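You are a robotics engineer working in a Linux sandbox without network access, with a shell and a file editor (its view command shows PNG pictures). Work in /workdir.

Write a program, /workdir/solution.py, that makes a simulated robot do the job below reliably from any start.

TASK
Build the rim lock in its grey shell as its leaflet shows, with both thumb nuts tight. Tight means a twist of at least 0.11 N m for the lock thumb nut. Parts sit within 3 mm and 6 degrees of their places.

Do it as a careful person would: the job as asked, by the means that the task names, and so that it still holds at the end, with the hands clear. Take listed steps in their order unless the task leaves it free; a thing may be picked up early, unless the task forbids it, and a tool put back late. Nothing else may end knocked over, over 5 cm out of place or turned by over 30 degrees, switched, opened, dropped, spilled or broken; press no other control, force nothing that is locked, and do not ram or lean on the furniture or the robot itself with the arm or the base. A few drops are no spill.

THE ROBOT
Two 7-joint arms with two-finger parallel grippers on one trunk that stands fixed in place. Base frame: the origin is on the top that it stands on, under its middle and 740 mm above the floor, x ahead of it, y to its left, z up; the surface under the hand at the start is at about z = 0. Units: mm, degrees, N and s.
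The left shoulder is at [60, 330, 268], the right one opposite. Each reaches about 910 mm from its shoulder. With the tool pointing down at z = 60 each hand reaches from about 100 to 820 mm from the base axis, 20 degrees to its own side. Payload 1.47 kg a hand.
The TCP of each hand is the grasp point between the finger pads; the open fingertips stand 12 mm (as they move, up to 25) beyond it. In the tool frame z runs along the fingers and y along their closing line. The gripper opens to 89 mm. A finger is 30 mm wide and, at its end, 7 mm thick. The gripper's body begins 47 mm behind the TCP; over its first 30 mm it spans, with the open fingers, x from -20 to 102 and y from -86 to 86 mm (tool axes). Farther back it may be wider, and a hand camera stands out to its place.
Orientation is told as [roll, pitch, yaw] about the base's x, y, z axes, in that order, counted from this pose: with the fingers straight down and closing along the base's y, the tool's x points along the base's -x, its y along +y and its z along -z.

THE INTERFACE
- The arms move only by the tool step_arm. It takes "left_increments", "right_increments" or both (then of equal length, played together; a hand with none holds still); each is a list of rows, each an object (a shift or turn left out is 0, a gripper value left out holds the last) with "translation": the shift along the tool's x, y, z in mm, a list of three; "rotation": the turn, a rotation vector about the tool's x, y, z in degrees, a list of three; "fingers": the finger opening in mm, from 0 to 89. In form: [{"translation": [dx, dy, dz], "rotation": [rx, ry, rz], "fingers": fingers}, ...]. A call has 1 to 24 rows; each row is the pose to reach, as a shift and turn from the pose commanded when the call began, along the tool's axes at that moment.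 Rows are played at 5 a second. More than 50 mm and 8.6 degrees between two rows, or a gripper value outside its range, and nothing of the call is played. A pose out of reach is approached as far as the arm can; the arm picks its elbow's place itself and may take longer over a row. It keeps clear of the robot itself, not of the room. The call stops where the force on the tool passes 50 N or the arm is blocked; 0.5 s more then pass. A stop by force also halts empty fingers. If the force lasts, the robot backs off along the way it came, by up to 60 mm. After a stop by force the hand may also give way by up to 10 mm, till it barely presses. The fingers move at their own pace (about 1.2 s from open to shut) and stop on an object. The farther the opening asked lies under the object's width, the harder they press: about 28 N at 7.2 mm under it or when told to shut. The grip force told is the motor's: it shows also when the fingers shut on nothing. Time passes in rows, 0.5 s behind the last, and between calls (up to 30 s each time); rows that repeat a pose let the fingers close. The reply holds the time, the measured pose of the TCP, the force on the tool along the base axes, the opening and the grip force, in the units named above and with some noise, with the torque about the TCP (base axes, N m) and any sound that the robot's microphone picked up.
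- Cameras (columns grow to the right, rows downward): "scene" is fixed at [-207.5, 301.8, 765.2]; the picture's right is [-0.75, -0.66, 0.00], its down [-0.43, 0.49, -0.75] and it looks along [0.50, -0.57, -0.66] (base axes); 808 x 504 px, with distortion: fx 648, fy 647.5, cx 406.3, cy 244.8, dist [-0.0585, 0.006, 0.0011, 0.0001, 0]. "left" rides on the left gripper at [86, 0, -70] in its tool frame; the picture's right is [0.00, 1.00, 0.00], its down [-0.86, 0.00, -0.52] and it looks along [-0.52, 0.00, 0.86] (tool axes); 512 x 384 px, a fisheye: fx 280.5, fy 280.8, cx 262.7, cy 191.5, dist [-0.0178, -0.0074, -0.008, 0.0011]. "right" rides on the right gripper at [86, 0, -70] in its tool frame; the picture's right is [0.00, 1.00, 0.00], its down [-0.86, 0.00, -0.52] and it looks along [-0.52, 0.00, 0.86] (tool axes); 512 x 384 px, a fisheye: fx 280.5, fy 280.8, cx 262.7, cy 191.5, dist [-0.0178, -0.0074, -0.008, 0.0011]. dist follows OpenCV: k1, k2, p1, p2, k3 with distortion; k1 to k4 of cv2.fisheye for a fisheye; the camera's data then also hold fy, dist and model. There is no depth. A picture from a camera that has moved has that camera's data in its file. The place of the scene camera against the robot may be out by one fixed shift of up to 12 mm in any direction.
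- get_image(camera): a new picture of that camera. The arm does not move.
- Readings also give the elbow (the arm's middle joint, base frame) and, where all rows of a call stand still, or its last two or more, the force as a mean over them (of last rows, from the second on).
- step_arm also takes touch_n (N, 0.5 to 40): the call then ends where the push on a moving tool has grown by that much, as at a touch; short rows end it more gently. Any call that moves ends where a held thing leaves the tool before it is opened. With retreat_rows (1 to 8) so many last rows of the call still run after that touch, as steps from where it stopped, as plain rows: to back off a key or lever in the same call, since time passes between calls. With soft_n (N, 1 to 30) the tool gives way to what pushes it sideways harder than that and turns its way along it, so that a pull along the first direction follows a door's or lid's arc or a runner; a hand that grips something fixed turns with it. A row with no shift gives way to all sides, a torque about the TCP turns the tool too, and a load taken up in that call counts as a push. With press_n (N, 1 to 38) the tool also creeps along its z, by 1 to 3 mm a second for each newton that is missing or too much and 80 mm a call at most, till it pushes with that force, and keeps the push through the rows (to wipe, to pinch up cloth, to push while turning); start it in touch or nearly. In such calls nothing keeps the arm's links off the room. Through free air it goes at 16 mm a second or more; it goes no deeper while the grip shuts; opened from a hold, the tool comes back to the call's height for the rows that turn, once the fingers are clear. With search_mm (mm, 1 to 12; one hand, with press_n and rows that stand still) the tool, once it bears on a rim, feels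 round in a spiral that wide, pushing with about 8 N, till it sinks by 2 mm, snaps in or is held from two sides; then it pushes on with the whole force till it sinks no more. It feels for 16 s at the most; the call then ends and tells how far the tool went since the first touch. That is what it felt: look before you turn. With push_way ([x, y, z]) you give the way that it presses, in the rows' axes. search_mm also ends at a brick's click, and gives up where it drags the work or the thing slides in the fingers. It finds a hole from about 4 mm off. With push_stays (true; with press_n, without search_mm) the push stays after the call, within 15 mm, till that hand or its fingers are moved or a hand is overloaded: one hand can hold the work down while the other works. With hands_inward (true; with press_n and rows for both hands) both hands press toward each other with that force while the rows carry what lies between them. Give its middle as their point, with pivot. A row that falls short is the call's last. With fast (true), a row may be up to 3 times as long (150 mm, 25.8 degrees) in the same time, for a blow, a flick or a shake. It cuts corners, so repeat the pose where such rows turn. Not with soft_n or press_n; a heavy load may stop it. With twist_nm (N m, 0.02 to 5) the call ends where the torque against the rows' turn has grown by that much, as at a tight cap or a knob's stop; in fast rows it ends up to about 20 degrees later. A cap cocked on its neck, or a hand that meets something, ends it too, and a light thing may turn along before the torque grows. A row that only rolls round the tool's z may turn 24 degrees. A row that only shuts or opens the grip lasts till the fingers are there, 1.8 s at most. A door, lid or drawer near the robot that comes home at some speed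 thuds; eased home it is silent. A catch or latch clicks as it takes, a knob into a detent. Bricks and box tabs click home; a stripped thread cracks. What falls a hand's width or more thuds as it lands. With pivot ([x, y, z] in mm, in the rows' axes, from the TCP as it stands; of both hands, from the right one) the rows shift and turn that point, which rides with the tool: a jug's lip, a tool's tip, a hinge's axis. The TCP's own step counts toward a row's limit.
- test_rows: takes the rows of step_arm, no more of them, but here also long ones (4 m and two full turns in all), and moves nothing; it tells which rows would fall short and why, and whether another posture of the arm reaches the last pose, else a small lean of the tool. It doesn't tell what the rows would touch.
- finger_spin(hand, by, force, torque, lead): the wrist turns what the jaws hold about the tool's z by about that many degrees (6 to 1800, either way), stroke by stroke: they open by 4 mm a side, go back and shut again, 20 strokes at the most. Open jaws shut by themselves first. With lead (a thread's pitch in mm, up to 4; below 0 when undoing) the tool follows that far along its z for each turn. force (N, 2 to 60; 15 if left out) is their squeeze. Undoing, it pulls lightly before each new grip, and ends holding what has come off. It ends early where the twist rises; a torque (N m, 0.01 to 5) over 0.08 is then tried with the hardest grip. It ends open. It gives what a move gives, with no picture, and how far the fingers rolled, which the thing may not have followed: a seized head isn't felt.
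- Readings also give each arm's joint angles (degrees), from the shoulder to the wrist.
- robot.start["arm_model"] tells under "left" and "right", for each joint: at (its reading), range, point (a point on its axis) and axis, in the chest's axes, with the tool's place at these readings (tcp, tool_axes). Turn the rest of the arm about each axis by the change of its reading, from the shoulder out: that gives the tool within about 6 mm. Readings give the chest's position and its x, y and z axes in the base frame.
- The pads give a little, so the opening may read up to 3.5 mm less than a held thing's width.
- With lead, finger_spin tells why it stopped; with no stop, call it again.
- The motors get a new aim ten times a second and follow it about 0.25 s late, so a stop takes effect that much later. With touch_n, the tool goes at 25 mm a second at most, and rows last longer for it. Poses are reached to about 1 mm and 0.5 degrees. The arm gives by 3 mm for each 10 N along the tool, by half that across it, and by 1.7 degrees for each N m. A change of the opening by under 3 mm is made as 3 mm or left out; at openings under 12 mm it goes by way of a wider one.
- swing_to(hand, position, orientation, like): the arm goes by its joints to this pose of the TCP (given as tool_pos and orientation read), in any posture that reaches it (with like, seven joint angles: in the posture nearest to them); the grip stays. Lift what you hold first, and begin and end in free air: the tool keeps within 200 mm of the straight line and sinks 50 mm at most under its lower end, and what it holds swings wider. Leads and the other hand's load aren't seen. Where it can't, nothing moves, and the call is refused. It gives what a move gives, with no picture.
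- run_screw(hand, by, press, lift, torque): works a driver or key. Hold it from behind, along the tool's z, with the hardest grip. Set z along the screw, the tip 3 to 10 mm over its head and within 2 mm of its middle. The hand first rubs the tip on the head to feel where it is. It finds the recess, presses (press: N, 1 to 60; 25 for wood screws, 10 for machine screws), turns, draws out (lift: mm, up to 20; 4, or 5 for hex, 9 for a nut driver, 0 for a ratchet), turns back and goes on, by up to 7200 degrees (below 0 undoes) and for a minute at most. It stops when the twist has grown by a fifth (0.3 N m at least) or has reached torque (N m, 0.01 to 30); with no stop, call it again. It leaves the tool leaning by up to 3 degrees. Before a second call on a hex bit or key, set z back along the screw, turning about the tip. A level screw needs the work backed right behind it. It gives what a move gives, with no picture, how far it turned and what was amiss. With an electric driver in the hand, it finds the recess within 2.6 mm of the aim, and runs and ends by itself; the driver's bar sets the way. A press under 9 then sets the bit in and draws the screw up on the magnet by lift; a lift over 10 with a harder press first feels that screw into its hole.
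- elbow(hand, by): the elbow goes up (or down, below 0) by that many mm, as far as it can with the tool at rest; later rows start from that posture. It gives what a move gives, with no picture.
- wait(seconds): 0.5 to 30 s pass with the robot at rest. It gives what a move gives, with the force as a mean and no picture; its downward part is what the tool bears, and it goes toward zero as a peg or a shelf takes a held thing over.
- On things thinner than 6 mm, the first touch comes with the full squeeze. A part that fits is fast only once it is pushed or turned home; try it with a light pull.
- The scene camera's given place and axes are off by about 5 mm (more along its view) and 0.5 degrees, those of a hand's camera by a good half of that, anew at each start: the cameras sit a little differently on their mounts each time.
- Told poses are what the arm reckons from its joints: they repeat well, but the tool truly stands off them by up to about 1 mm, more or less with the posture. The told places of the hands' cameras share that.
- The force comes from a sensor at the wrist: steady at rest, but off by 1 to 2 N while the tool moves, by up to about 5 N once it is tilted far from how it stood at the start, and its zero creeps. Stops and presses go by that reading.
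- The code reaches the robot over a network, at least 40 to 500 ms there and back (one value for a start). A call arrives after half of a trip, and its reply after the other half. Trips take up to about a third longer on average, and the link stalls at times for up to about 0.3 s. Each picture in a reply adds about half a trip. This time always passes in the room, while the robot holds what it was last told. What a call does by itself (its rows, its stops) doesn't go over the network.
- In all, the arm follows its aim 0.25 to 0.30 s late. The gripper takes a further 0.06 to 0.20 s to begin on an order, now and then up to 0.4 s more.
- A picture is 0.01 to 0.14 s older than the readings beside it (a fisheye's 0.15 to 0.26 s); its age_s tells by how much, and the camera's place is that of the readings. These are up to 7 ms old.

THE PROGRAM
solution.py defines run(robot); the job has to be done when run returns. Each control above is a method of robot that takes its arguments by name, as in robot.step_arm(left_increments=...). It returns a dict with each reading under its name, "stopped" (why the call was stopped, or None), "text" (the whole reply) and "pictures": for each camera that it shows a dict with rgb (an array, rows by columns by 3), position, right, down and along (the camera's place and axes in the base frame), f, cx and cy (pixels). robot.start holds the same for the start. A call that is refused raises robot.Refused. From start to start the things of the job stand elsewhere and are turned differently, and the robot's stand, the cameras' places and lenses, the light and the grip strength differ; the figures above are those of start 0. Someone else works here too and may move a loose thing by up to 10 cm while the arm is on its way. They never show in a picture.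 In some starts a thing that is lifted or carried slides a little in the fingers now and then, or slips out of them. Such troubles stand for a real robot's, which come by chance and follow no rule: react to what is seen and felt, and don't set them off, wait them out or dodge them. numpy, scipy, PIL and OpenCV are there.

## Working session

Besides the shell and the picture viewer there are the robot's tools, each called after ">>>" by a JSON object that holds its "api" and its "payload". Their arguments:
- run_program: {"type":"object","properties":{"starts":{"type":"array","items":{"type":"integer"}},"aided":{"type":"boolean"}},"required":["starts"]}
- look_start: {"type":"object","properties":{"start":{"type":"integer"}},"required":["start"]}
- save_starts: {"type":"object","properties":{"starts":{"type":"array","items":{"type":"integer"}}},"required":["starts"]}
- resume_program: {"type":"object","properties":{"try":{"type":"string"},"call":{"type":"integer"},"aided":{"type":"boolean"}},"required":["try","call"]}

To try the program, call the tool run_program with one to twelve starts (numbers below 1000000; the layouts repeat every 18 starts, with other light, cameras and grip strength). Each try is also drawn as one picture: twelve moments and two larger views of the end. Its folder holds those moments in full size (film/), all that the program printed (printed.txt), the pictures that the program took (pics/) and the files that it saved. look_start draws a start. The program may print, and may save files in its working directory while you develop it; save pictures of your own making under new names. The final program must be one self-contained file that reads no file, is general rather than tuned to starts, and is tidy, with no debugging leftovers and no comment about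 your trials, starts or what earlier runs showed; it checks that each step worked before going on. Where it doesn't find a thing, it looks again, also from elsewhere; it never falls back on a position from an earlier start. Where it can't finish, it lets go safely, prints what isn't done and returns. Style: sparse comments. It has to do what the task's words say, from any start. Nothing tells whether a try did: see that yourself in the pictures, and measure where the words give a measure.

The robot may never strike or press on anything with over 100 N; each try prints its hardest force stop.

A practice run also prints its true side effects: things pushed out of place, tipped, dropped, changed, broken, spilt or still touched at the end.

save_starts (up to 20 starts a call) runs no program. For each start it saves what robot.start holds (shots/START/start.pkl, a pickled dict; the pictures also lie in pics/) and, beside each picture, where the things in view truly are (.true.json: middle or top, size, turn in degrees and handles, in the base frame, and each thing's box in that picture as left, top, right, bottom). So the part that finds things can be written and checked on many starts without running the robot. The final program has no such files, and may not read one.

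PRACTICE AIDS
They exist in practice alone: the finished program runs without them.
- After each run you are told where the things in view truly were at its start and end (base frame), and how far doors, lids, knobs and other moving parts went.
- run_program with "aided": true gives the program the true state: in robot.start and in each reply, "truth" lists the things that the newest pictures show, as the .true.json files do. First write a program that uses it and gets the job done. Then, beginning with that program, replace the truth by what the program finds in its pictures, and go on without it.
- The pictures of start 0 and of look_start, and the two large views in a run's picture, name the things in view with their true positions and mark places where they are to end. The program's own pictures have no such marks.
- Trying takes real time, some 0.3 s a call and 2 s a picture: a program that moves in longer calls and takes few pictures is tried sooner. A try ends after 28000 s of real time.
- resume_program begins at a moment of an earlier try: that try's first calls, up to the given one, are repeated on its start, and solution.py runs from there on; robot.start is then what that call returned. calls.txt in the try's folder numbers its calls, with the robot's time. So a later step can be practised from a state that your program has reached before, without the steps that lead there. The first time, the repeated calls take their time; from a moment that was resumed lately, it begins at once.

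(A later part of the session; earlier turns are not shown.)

View /workdir/v/m0.png

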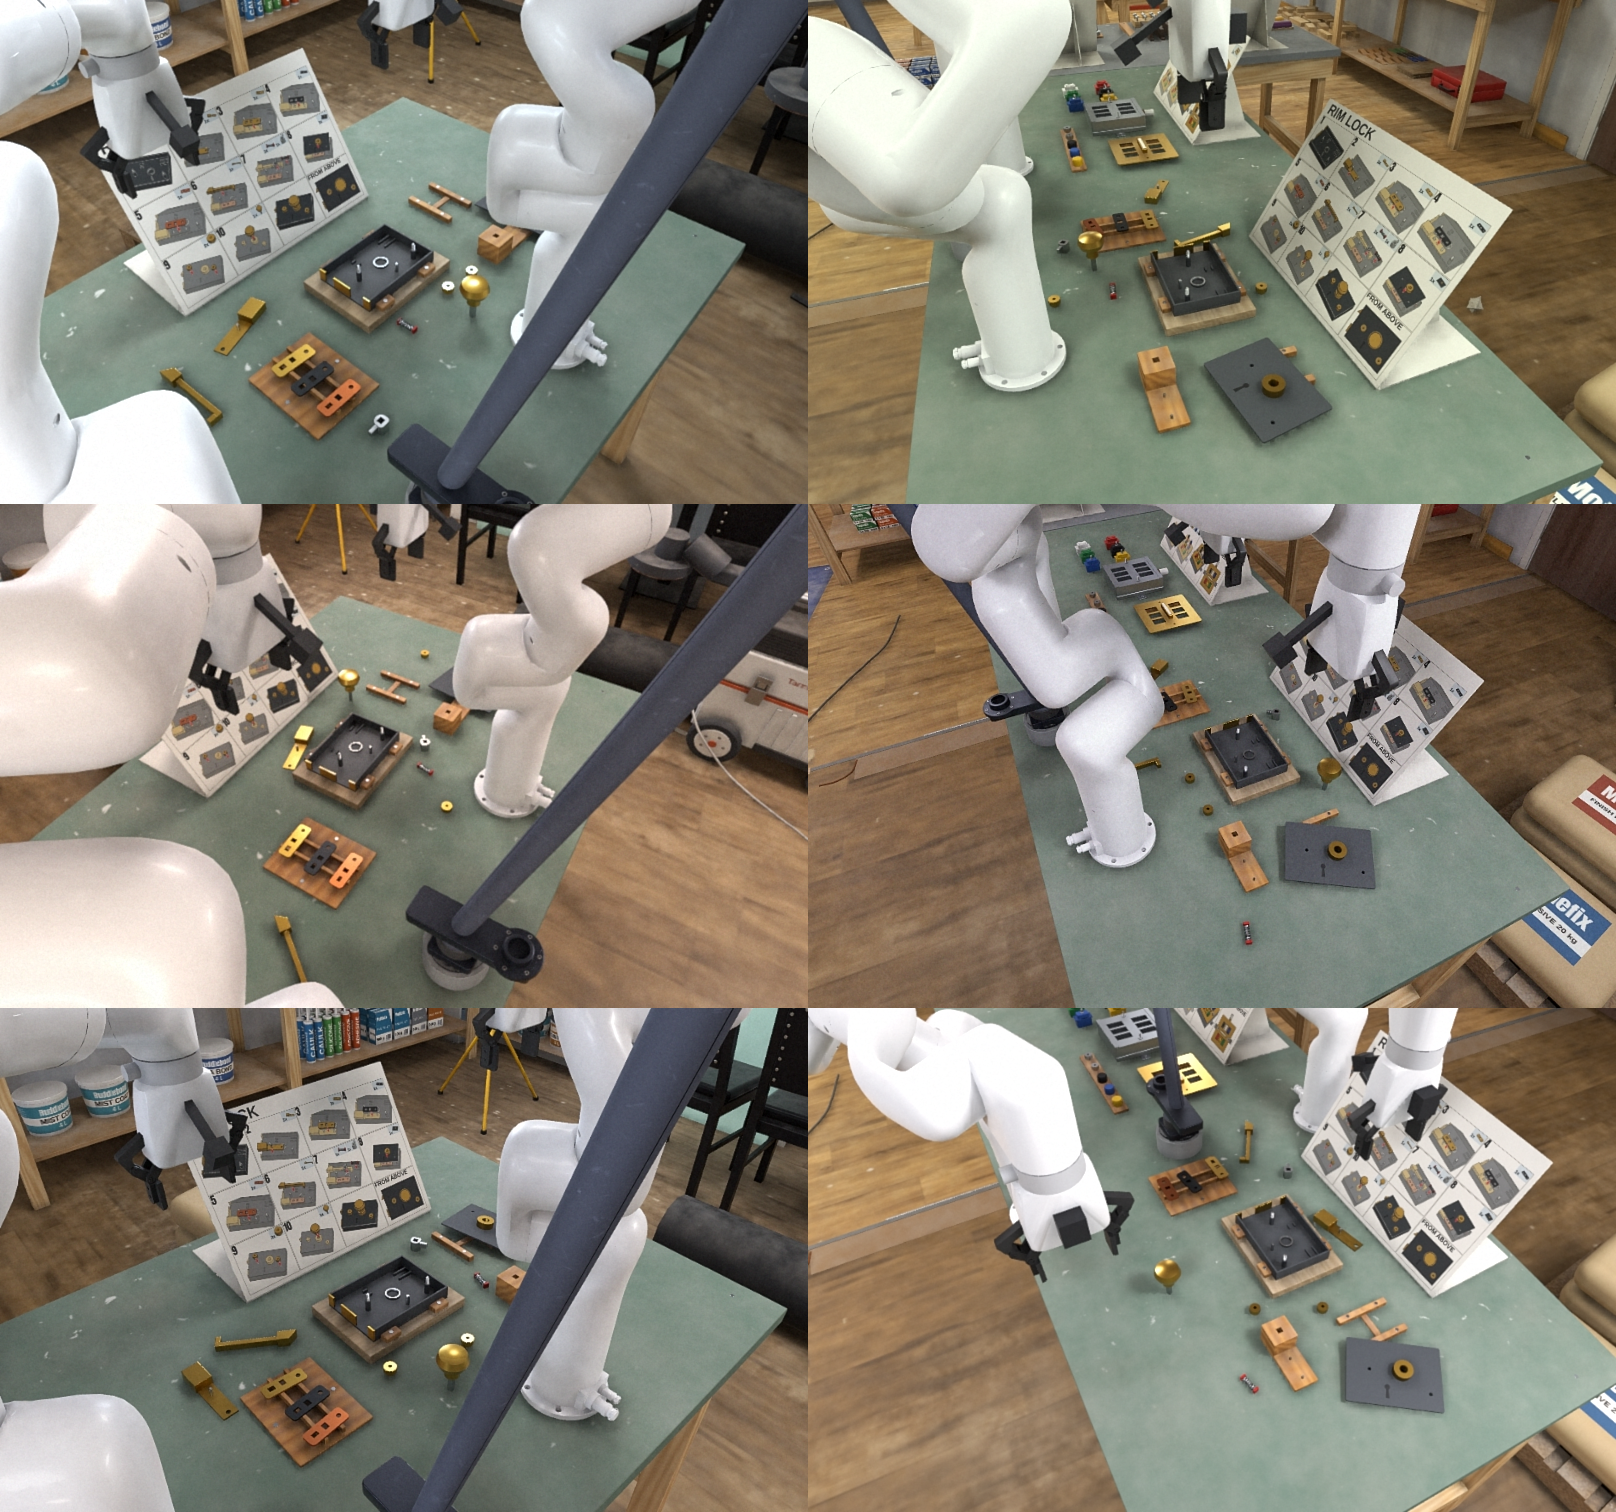

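View /workdir/v/m1.png

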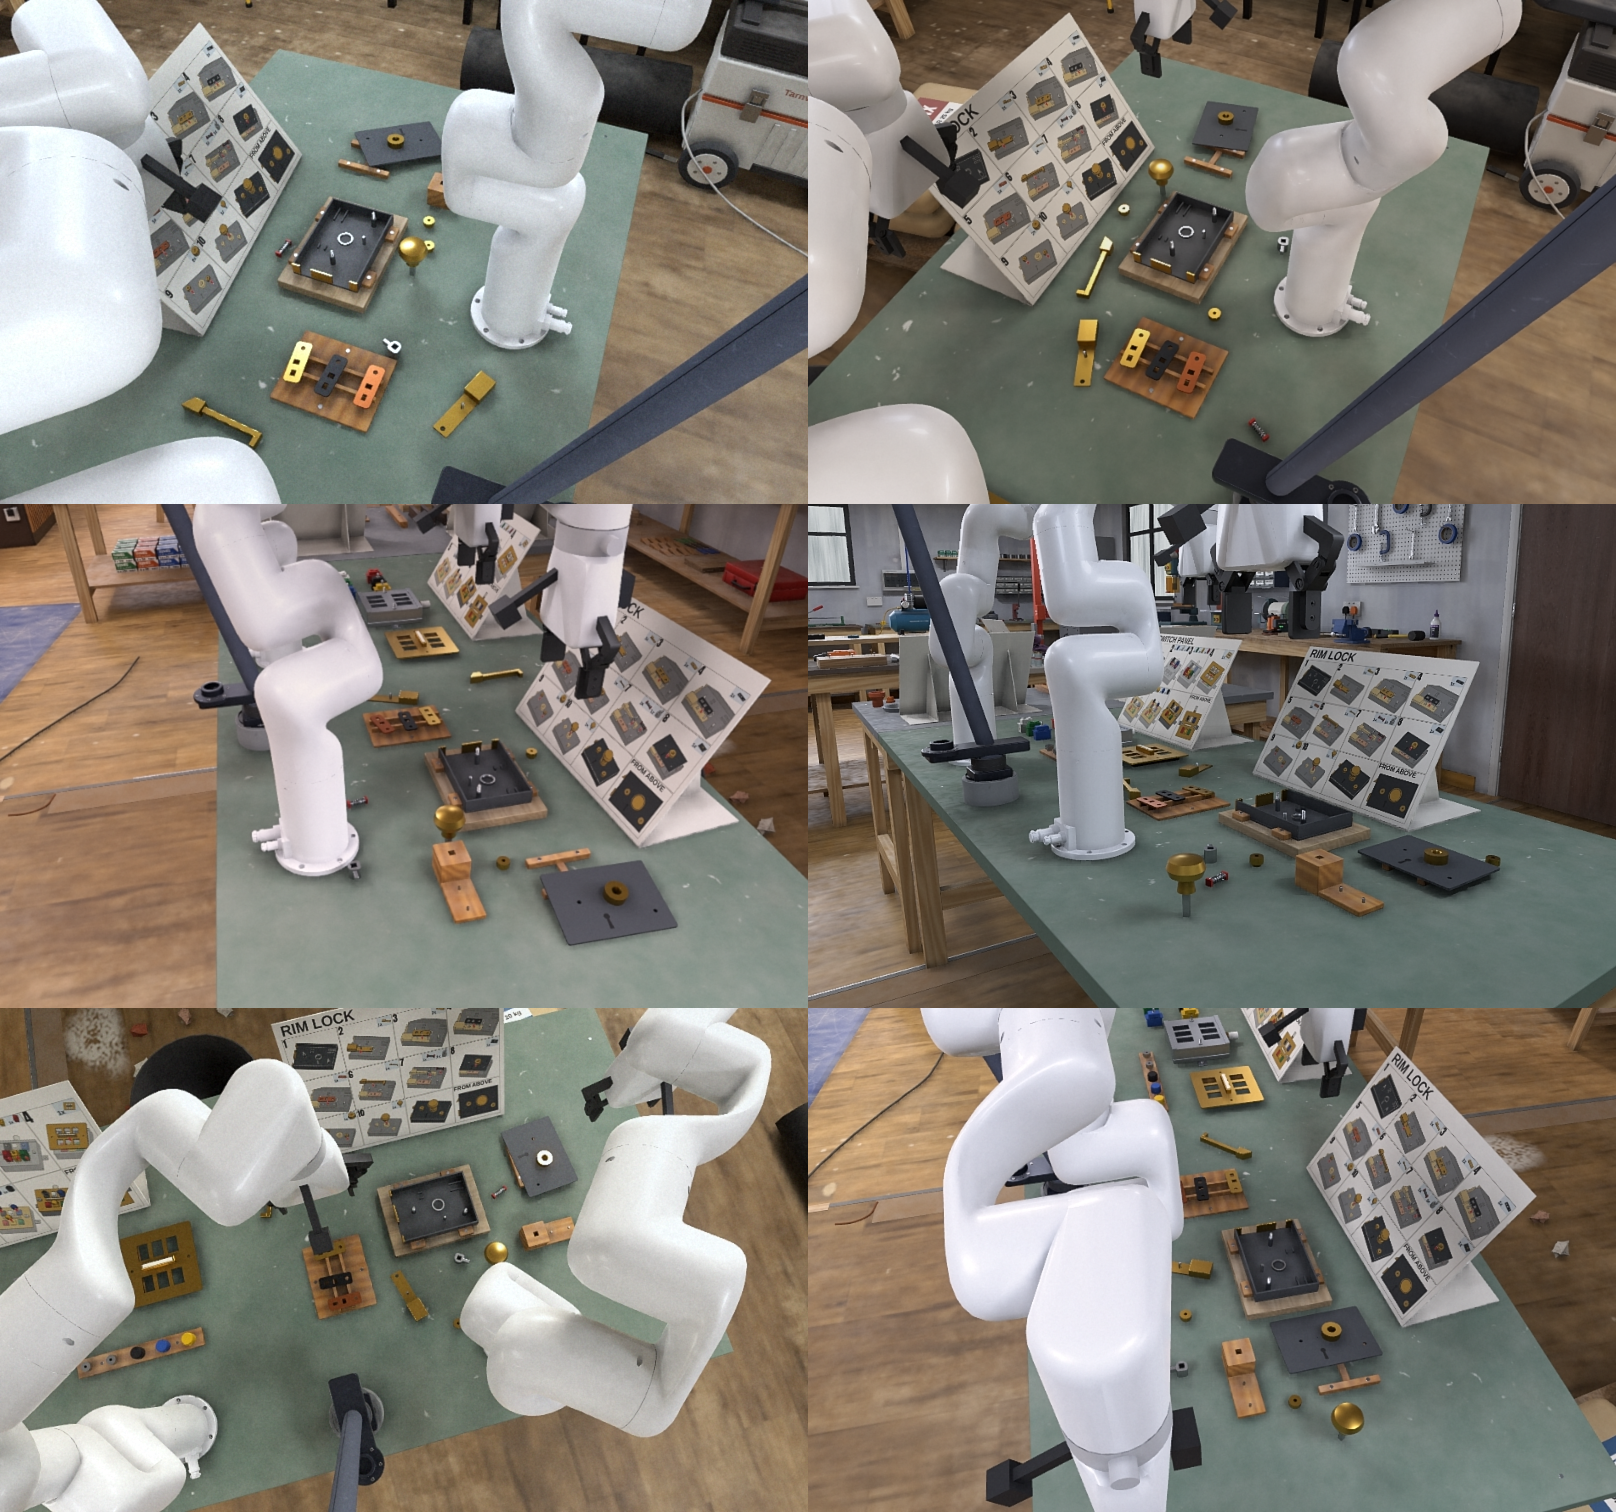

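View /workdir/v/m2.png

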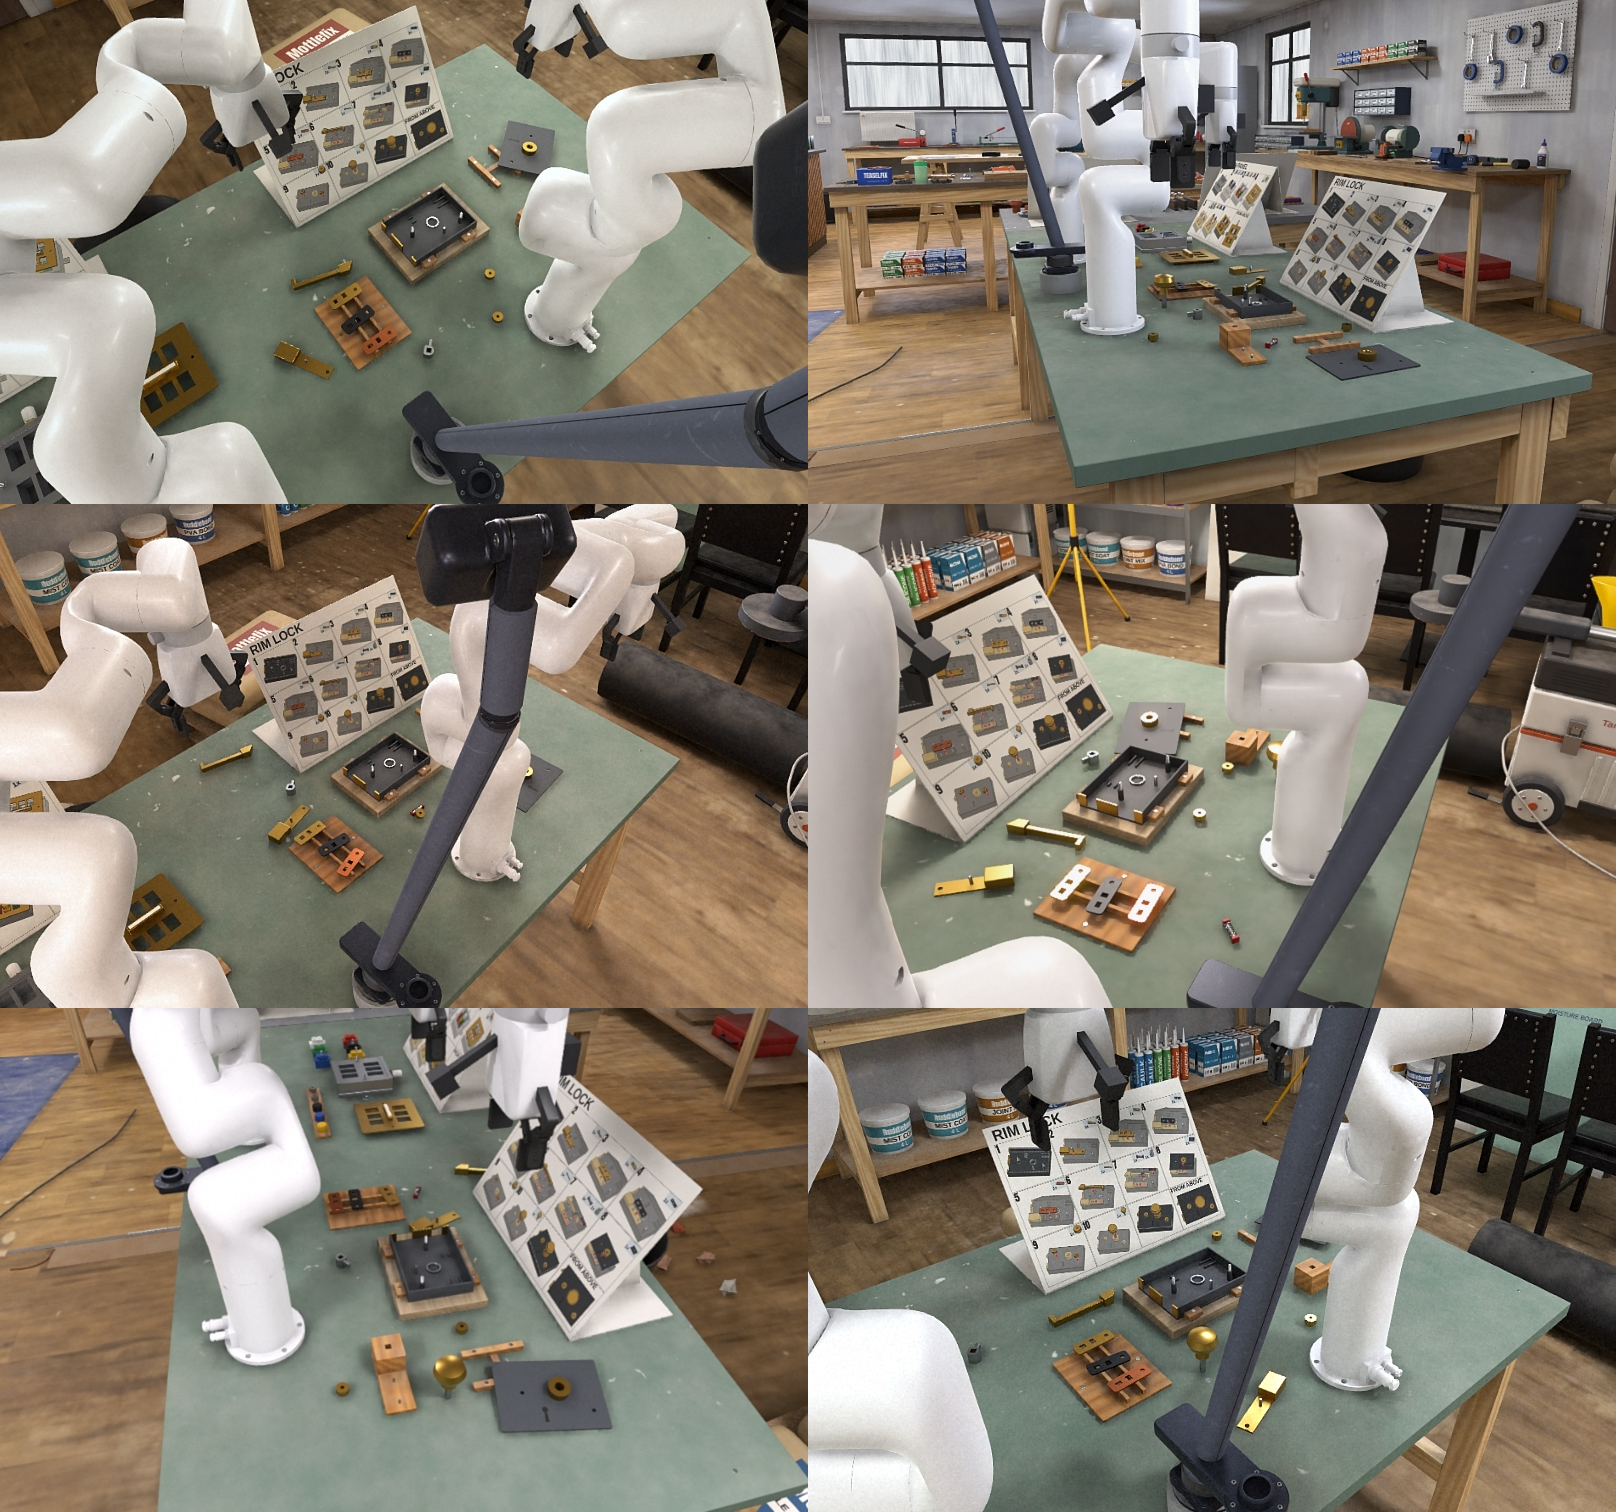

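>>> {"api": "look_start", "payload": {"start": 1}}

```text
time_s: 0.0
left_tool_pos: [461.9, 30.6, 342.0]
left_orientation: [0.0, -0.1, 0.0]
left_ft_force: [0.0, 0.0, 0.0]
left_ft_torque: [0.0, 0.0, 0.0]
left_gripper_width: 88.8
left_gripper_force: 0.1
left_joint angles: [26.5, 4.5, 10.7, 93.0, -0.9, 82.5, -142.7]
left_elbow: [122.0, 287.9, 556.0]
right_tool_pos: [345.0, -308.5, 349.2]
right_orientation: [-0.2, 0.1, 0.1]
right_ft_force: [0.0, 0.0, 0.0]
right_ft_torque: [0.0, 0.0, 0.0]
right_gripper_width: 88.8
right_gripper_force: 0.1
right_joint angles: [66.5, -52.5, -35.8, 127.4, -28.1, 98.3, -141.6]
right_elbow: [6.1, -532.2, 480.0]
chest position: [-0.0, 0.2, 268.1]
chest axes: [[1.0, -0.0004, 0.0], [0.0004, 1.0, 0.0], [0.0, 0.0, 1.0]]
pictures: runs/002_start1/pics/000_scene.png, runs/002_start1/pics/000_right.png, runs/002_start1/pics/000_left.png
```

```bash
cd /workdir; ls
```

```text
pics
runs
shots
start0
v
```

View /workdir/runs/002_start1/pics/000_scene.png

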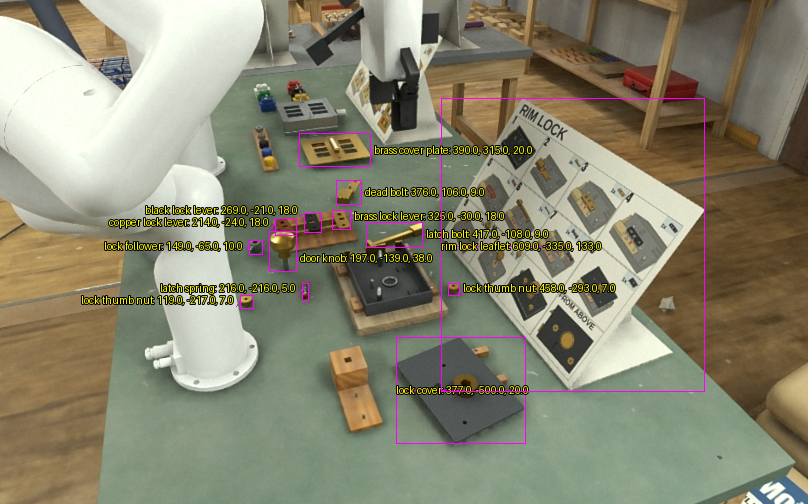

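```bash
cd /workdir; mkdir -p dev; cat > dev/base0.py <<'EOF'
import numpy as np, pickle, time
from scipy.spatial.transform import Rotation as Rot
R0=np.diag([-1.,1.,-1.])
def rot(roll=0,pitch=0,yaw=0): return Rot.from_euler('xyz',[roll,pitch,yaw],degrees=True).as_matrix()@R0
def rpy(R): return Rot.from_matrix(R@R0).as_euler('xyz',degrees=True)
class Arm:
    def __init__(s,robot,h):
        s.r=robot; s.h=h; s.last=robot.start; s.sync()
    def sync(s):
        s.p=np.array(s.last[s.h+'_tool_pos'],float); s.R=rot(*s.last[s.h+'_orientation'])
    def rows(s,poses,fingers=None):
        out=[]
        for p,R in poses:
            row={'translation':(s.R.T@(p-s.p)).tolist(),'rotation':Rot.from_matrix(s.R.T@R).as_rotvec(degrees=True).tolist()}
            if fingers is not None: row['fingers']=fingers
            out.append(row)
        return out
    def move(s,p,R=None,fingers=None,step=45,hold=0,**kw):
        p=np.array(p,float); R=s.R if R is None else R
        rv=Rot.from_matrix(s.R.T@R).as_rotvec()
        n=max(1,int(np.ceil(max(np.linalg.norm(p-s.p)/step,np.degrees(np.linalg.norm(rv))/8))))
        poses=[(s.p+(p-s.p)*k/n, s.R@Rot.from_rotvec(rv*k/n).as_matrix()) for k in range(1,n+1)]+[(p,R)]*hold
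        while poses:
            part,poses=poses[:24],poses[24:]
            s.last=s.r.step_arm(**{s.h+'_increments':s.rows(part,fingers)},**kw)
            if s.last['stopped']:
                print('STOP',s.last['stopped']); s.sync(); return s.last
            s.p,s.R=part[-1]
        return s.last
    def pic(s):
        return s.r.get_image(camera=s.h)
EOF
cat dev/base0.py > solution.py; cat >> solution.py <<'EOF'
def run(robot):
    A=Arm(robot,'right'); L=Arm(robot,'left')
    r=L.move([350,250,350]); print(r['text']); print(r.keys(), r['pictures'].keys())
    R=rot(0,-32,0)
    n=np.array([-0.89,0,0.45]); up=np.array([0.45,0,0.89])
    A.move([380,-300,330],R)
    for v in (225,140,60):
        for y in (-345,-243,-141,-39)[::1 if v!=140 else -1]:
            c=np.array([520,y,0])+up*v
            cam=c+n*165
            p=cam-R@np.array([86,0,-70])
            r=A.move(p,R,hold=1); 
            r=A.pic()
            print(v,y,p.round(),r.get('right_tool_pos'))
    print(r['text'])
    A.move([380,-100,250],rot())
    for yaw in (0,):
        for (x,y,z) in [(330,-240,200),(330,-240,120),(330,-240,70),(300,-240,70),(360,-240,70),(330,-200,70),(330,-280,70)]:
            A.move([x,y,z],rot(0,20,yaw),hold=1); r=A.pic()
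    print(r['text'])
EOF
```

```text
(no output)
```

>>> {"api": "run_program", "payload": {"starts": [0], "aided": true}}

```text
start 0: the program ran to its end; ended at 35 s after 41 calls; force stops 0; side effects: none; picture: runs/003_start0/film.png
truly, at the start (base frame, mm): dead bolt middle [433.0, -25.0, 9.0], turned 108.0 degrees; brass lock lever middle [311.0, -31.0, 18.0], turned -94.0 degrees; black lock lever middle [267.0, -28.0, 18.0], turned -93.0 degrees; copper lock lever middle [215.0, -30.0, 18.0], turned -90.0 degrees; latch bolt middle [383.0, 102.0, 9.0], turned -177.0 degrees; lock follower middle [146.0, -34.0, 10.0], turned 1.0 degrees; latch spring middle [240.0, -199.0, 5.0], turned -176.0 degrees; lock cover middle [264.0, -562.0, 15.0], turned 2.0 degrees; door knob middle [178.0, -286.0, 38.0], turned -8.0 degrees; lock thumb nut middle [235.0, -358.0, 7.0], turned -152.0 degrees; lock thumb nut middle [242.0, -303.0, 7.0], turned -34.0 degrees; rim lock leaflet middle [616.0, -192.0, 133.0], turned -90.0 degrees; brass cover plate middle [390.0, 315.0, 20.0], turned -90.0 degrees
truly, at the end (base frame, mm): dead bolt middle [433.0, -25.0, 9.0], turned 108.0 degrees; brass lock lever middle [311.0, -31.0, 18.0], turned -94.0 degrees; black lock lever middle [267.0, -28.0, 18.0], turned -93.0 degrees; copper lock lever middle [215.0, -30.0, 18.0], turned -90.0 degrees; latch bolt middle [383.0, 102.0, 9.0], turned -177.0 degrees; lock follower middle [146.0, -34.0, 10.0], turned 1.0 degrees; latch spring middle [240.0, -199.0, 5.0], turned -176.0 degrees; lock cover middle [264.0, -562.0, 15.0], turned 2.0 degrees; door knob middle [178.0, -286.0, 38.0], turned -8.0 degrees; lock thumb nut middle [235.0, -358.0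, 7.0], turned -152.0 degrees; lock thumb nut middle [242.0, -303.0, 7.0], turned -34.0 degrees; rim lock leaflet middle [616.0, -192.0, 133.0], turned -90.0 degrees; brass cover plate middle [390.0, 315.0, 20.0], turned -90.0 degrees; yellow dimmer knob middle [225.0, 286.0, 17.0], turned -90.0 degrees; blue dimmer knob middle [225.0, 338.0, 17.0], turned -90.0 degrees; black dimmer knob middle [225.0, 390.0, 17.0], turned -90.0 degrees
time_s: 2.9
left_tool_pos: [351.1, 249.8, 350.0]
left_orientation: [0.0, 0.0, 0.0]
left_ft_force: [-0.1, -0.3, 0.1]
left_ft_torque: [0.05, -0.01, 0.0]
left_gripper_width: 88.9
left_gripper_force: 0.1
left_joint angles: [8.2, -34.2, 5.0, 127.5, 2.8, 86.7, -167.8]
left_elbow: [-61.0, 342.9, 539.8]
right_tool_pos: [428.4, -402.3, 333.3]
right_orientation: [0.0, 0.0, 0.0]
right_ft_force: [0.2, -0.1, -0.1]
right_ft_torque: [0.01, 0.02, 0.0]
right_gripper_width: 88.9
right_gripper_force: 0.0
right_joint angles: [-61.4, -27.7, 39.3, 119.1, 17.3, 83.3, 152.4]
right_elbow: [41.0, -225.8, 546.0]
left joints allow a turn about the tool's z of: [100.0, -360.0]
chest position: [0.2, 0.1, 267.9]
chest axes: [[1.0, 0.0, 0.0], [0.0, 1.0, 0.0], [0.0, 0.0, 1.0]]
dict_keys(['stopped', 'text', 'time_s', 'left_tool_pos', 'left_orientation', 'left_ft_force', 'left_ft_torque', 'left_gripper_width', 'left_gripper_force', 'left_joint angles', 'left_elbow', 'right_tool_pos', 'right_orientation', 'right_ft_force', 'right_ft_torque', 'right_gripper_width', 'right_gripper_force', 'right_joint angles', 'right_elbow', "left joints allow a turn about the tool's z of", 'chest position', 'chest axes', 'truth', 'pictures']) dict_keys([])
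225 -345 [ 584. -345.  261.] None
225 -243 [ 584. -243.  261.] None
225 -141 [ 584. -141.  261.] None
225 -39 [584. -39. 261.] None
140 -39 [546. -39. 185.] None
140 -141 [ 546. -141.  185.] None
140 -243 [ 546. -243.  185.] None
140 -345 [ 546. -345.  185.] None
60 -345 [ 510. -345.  114.] None
60 -243 [ 510. -243.  114.] None
60 -141 [ 510. -141.  114.] None
60 -39 [510. -39. 114.] None
taken
taken
```

```bash
cd /workdir; ls runs/003_start0 runs/003_start0/pics | head -90; cat runs/003_start0/calls.txt | head -20; python3 -c "
import cv2,numpy as np,glob
fs=sorted(glob.glob('runs/003_start0/pics/*_right.png'))[1:]
print(fs)
ims=[cv2.imread(f)[::-1,::-1] for f in fs[:12]]
rows=[ims[0:4][::-1],ims[4:8],ims[8:12][::-1]]
cv2.imwrite('v/leaf.png',np.vstack([np.hstack(r) for r in rows]))
"
```

```text
runs/003_start0:
calls.txt
film
film.png
pics
printed.txt
solution.py

runs/003_start0/pics:
000_left.json
000_left.png
000_right.json
000_right.png
000_scene.json
000_scene.png
005_right.json
005_right.png
007_right.json
007_right.png
009_right.json
009_right.png
011_right.json
011_right.png
014_right.json
014_right.png
016_right.json
016_right.png
018_right.json
018_right.png
020_right.json
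020_right.png
023_right.json
023_right.png
025_right.json
025_right.png
027_right.json
027_right.png
029_right.json
029_right.png
033_right.json
033_right.png
035_right.json
035_right.png
037_right.json
037_right.png
040_right.json
040_right.png
042_right.json
042_right.png
044_right.json
044_right.png
046_right.json
046_right.png
1 2.9 s step_arm
2 4.3 s step_arm
3 6.1 s step_arm
4 6.2 s get_image
5 7.7 s step_arm
6 7.8 s get_image
7 9.3 s step_arm
8 9.4 s get_image
9 10.9 s step_arm
10 11.0 s get_image
11 12.2 s step_arm
12 12.3 s get_image
13 14.0 s step_arm
14 14.1 s get_image
15 15.6 s step_arm
16 15.6 s get_image
17 17.1 s step_arm
18 17.2 s get_image
19 18.5 s step_arm
20 18.6 s get_image
['runs/003_start0/pics/005_right.png', 'runs/003_start0/pics/007_right.png', 'runs/003_start0/pics/009_right.png', 'runs/003_start0/pics/011_right.png', 'runs/003_start0/pics/014_right.png', 'runs/003_start0/pics/016_right.png', 'runs/003_start0/pics/018_right.png', 'runs/003_start0/pics/020_right.png', 'runs/003_start0/pics/023_right.png', 'runs/003_start0/pics/025_right.png', 'runs/003_start0/pics/027_right.png', 'runs/003_start0/pics/029_right.png', 'runs/003_start0/pics/033_right.png', 'runs/003_start0/pics/035_right.png', 'runs/003_start0/pics/037_right.png', 'runs/003_start0/pics/040_right.png', 'runs/003_start0/pics/042_right.png', 'runs/003_start0/pics/044_right.png', 'runs/003_start0/pics/046_right.png']
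```

View /workdir/v/leaf.png

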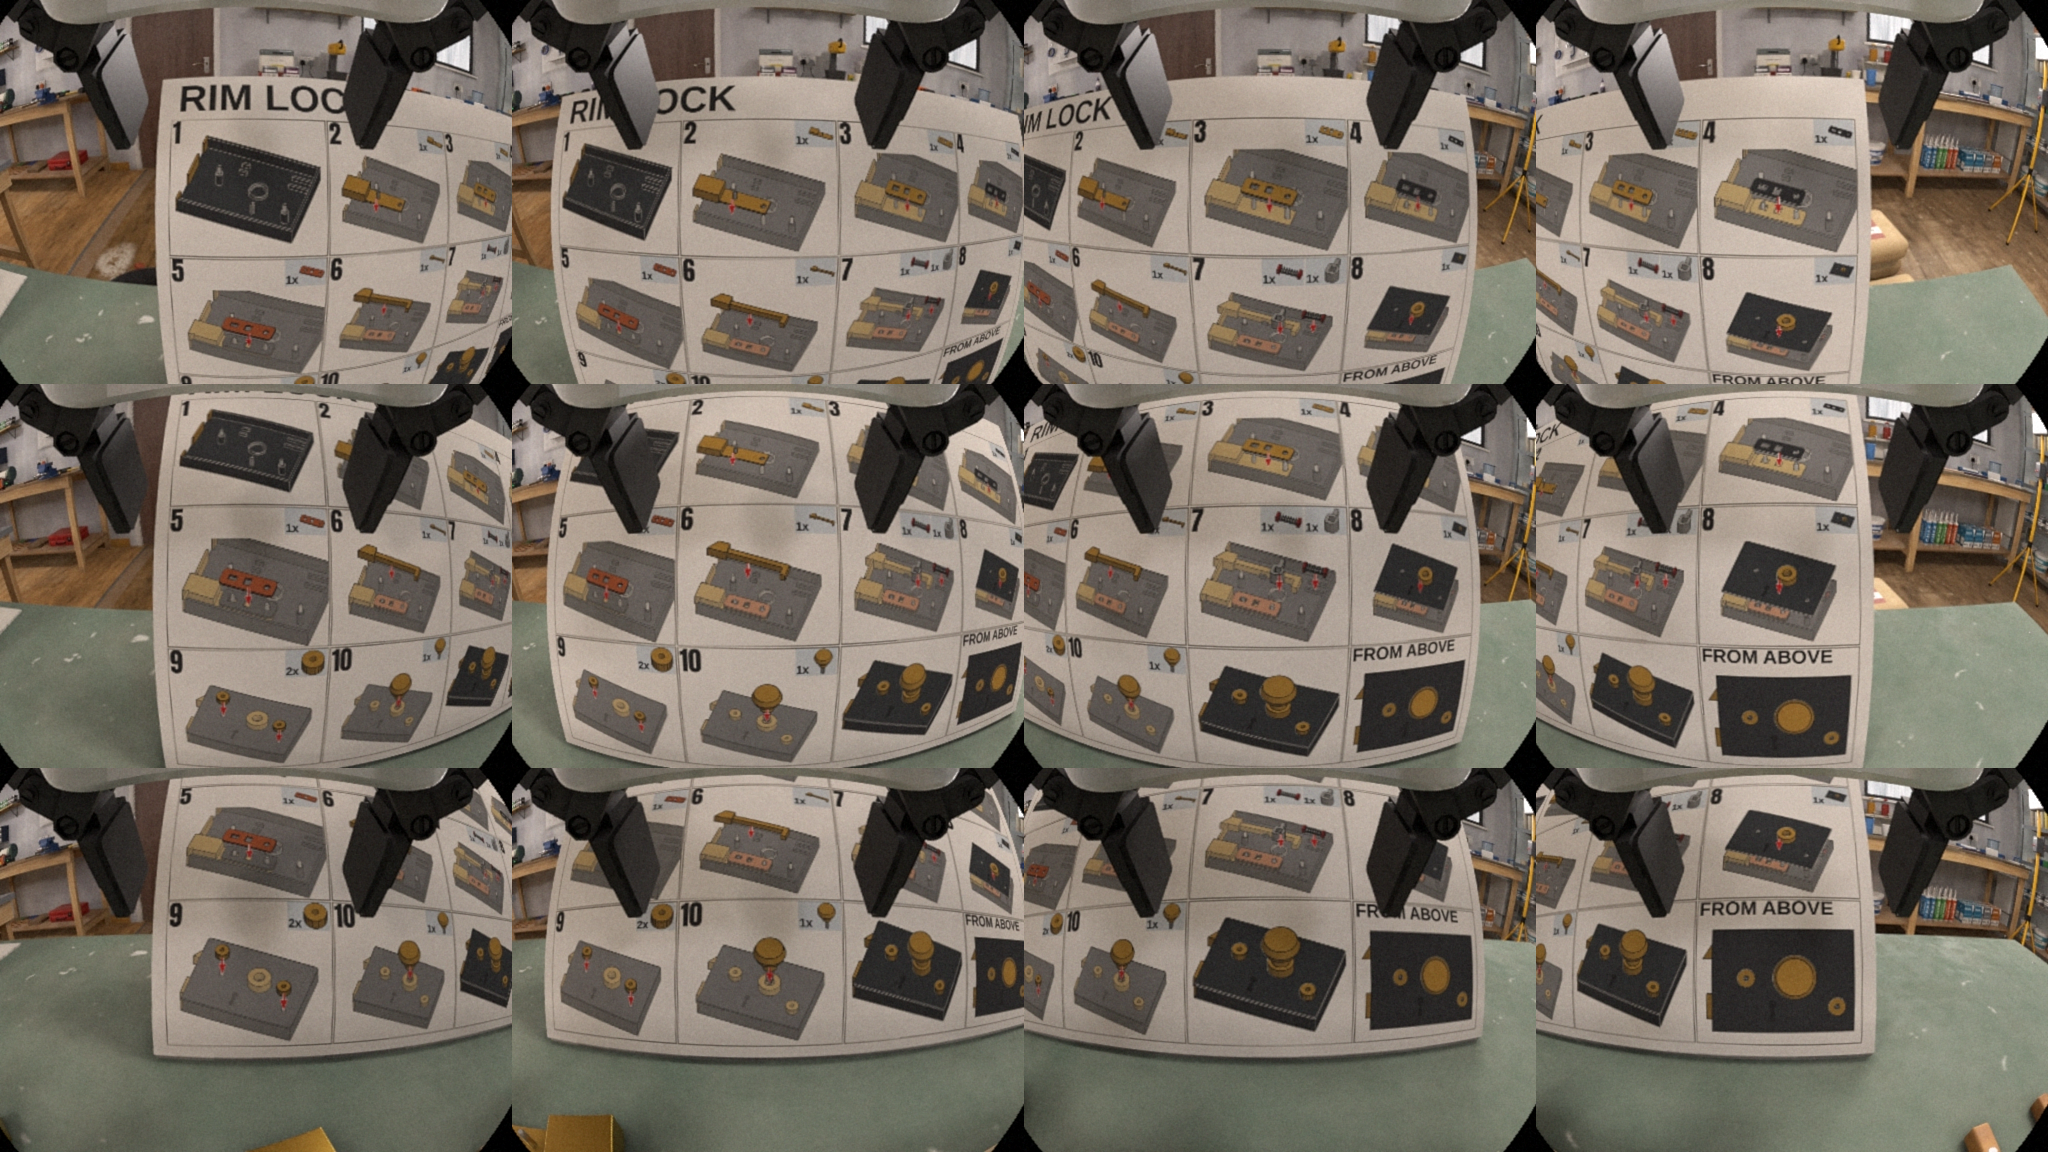

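```bash
cd /workdir; python3 -c "
import cv2,numpy as np,glob
im=cv2.imread('v/leaf.png')
b=[(165,115),(678,115),(1190,115),(1700,115),(165,505),(678,505),(1190,505),(1700,505),(1700,900)]
c=[cv2.resize(im[y:y+145,x:x+170],None,fx=3.6,fy=3.6,interpolation=cv2.INTER_CUBIC) for x,y in b]
cv2.imwrite('v/a.png',np.vstack([np.hstack(c[i:i+3]) for i in (0,3,6)]))
fs=sorted(glob.glob('runs/003_start0/pics/*_right.png'))[13:]
ims=[cv2.resize(cv2.imread(f)[::-1,::-1],None,fx=1.9,fy=1.9,interpolation=cv2.INTER_CUBIC) for f in fs[1:5]]
cv2.imwrite('v/b.png',np.vstack([np.hstack(ims[:2]),np.hstack(ims[2:])]))
"
```

```text
(no output)
```

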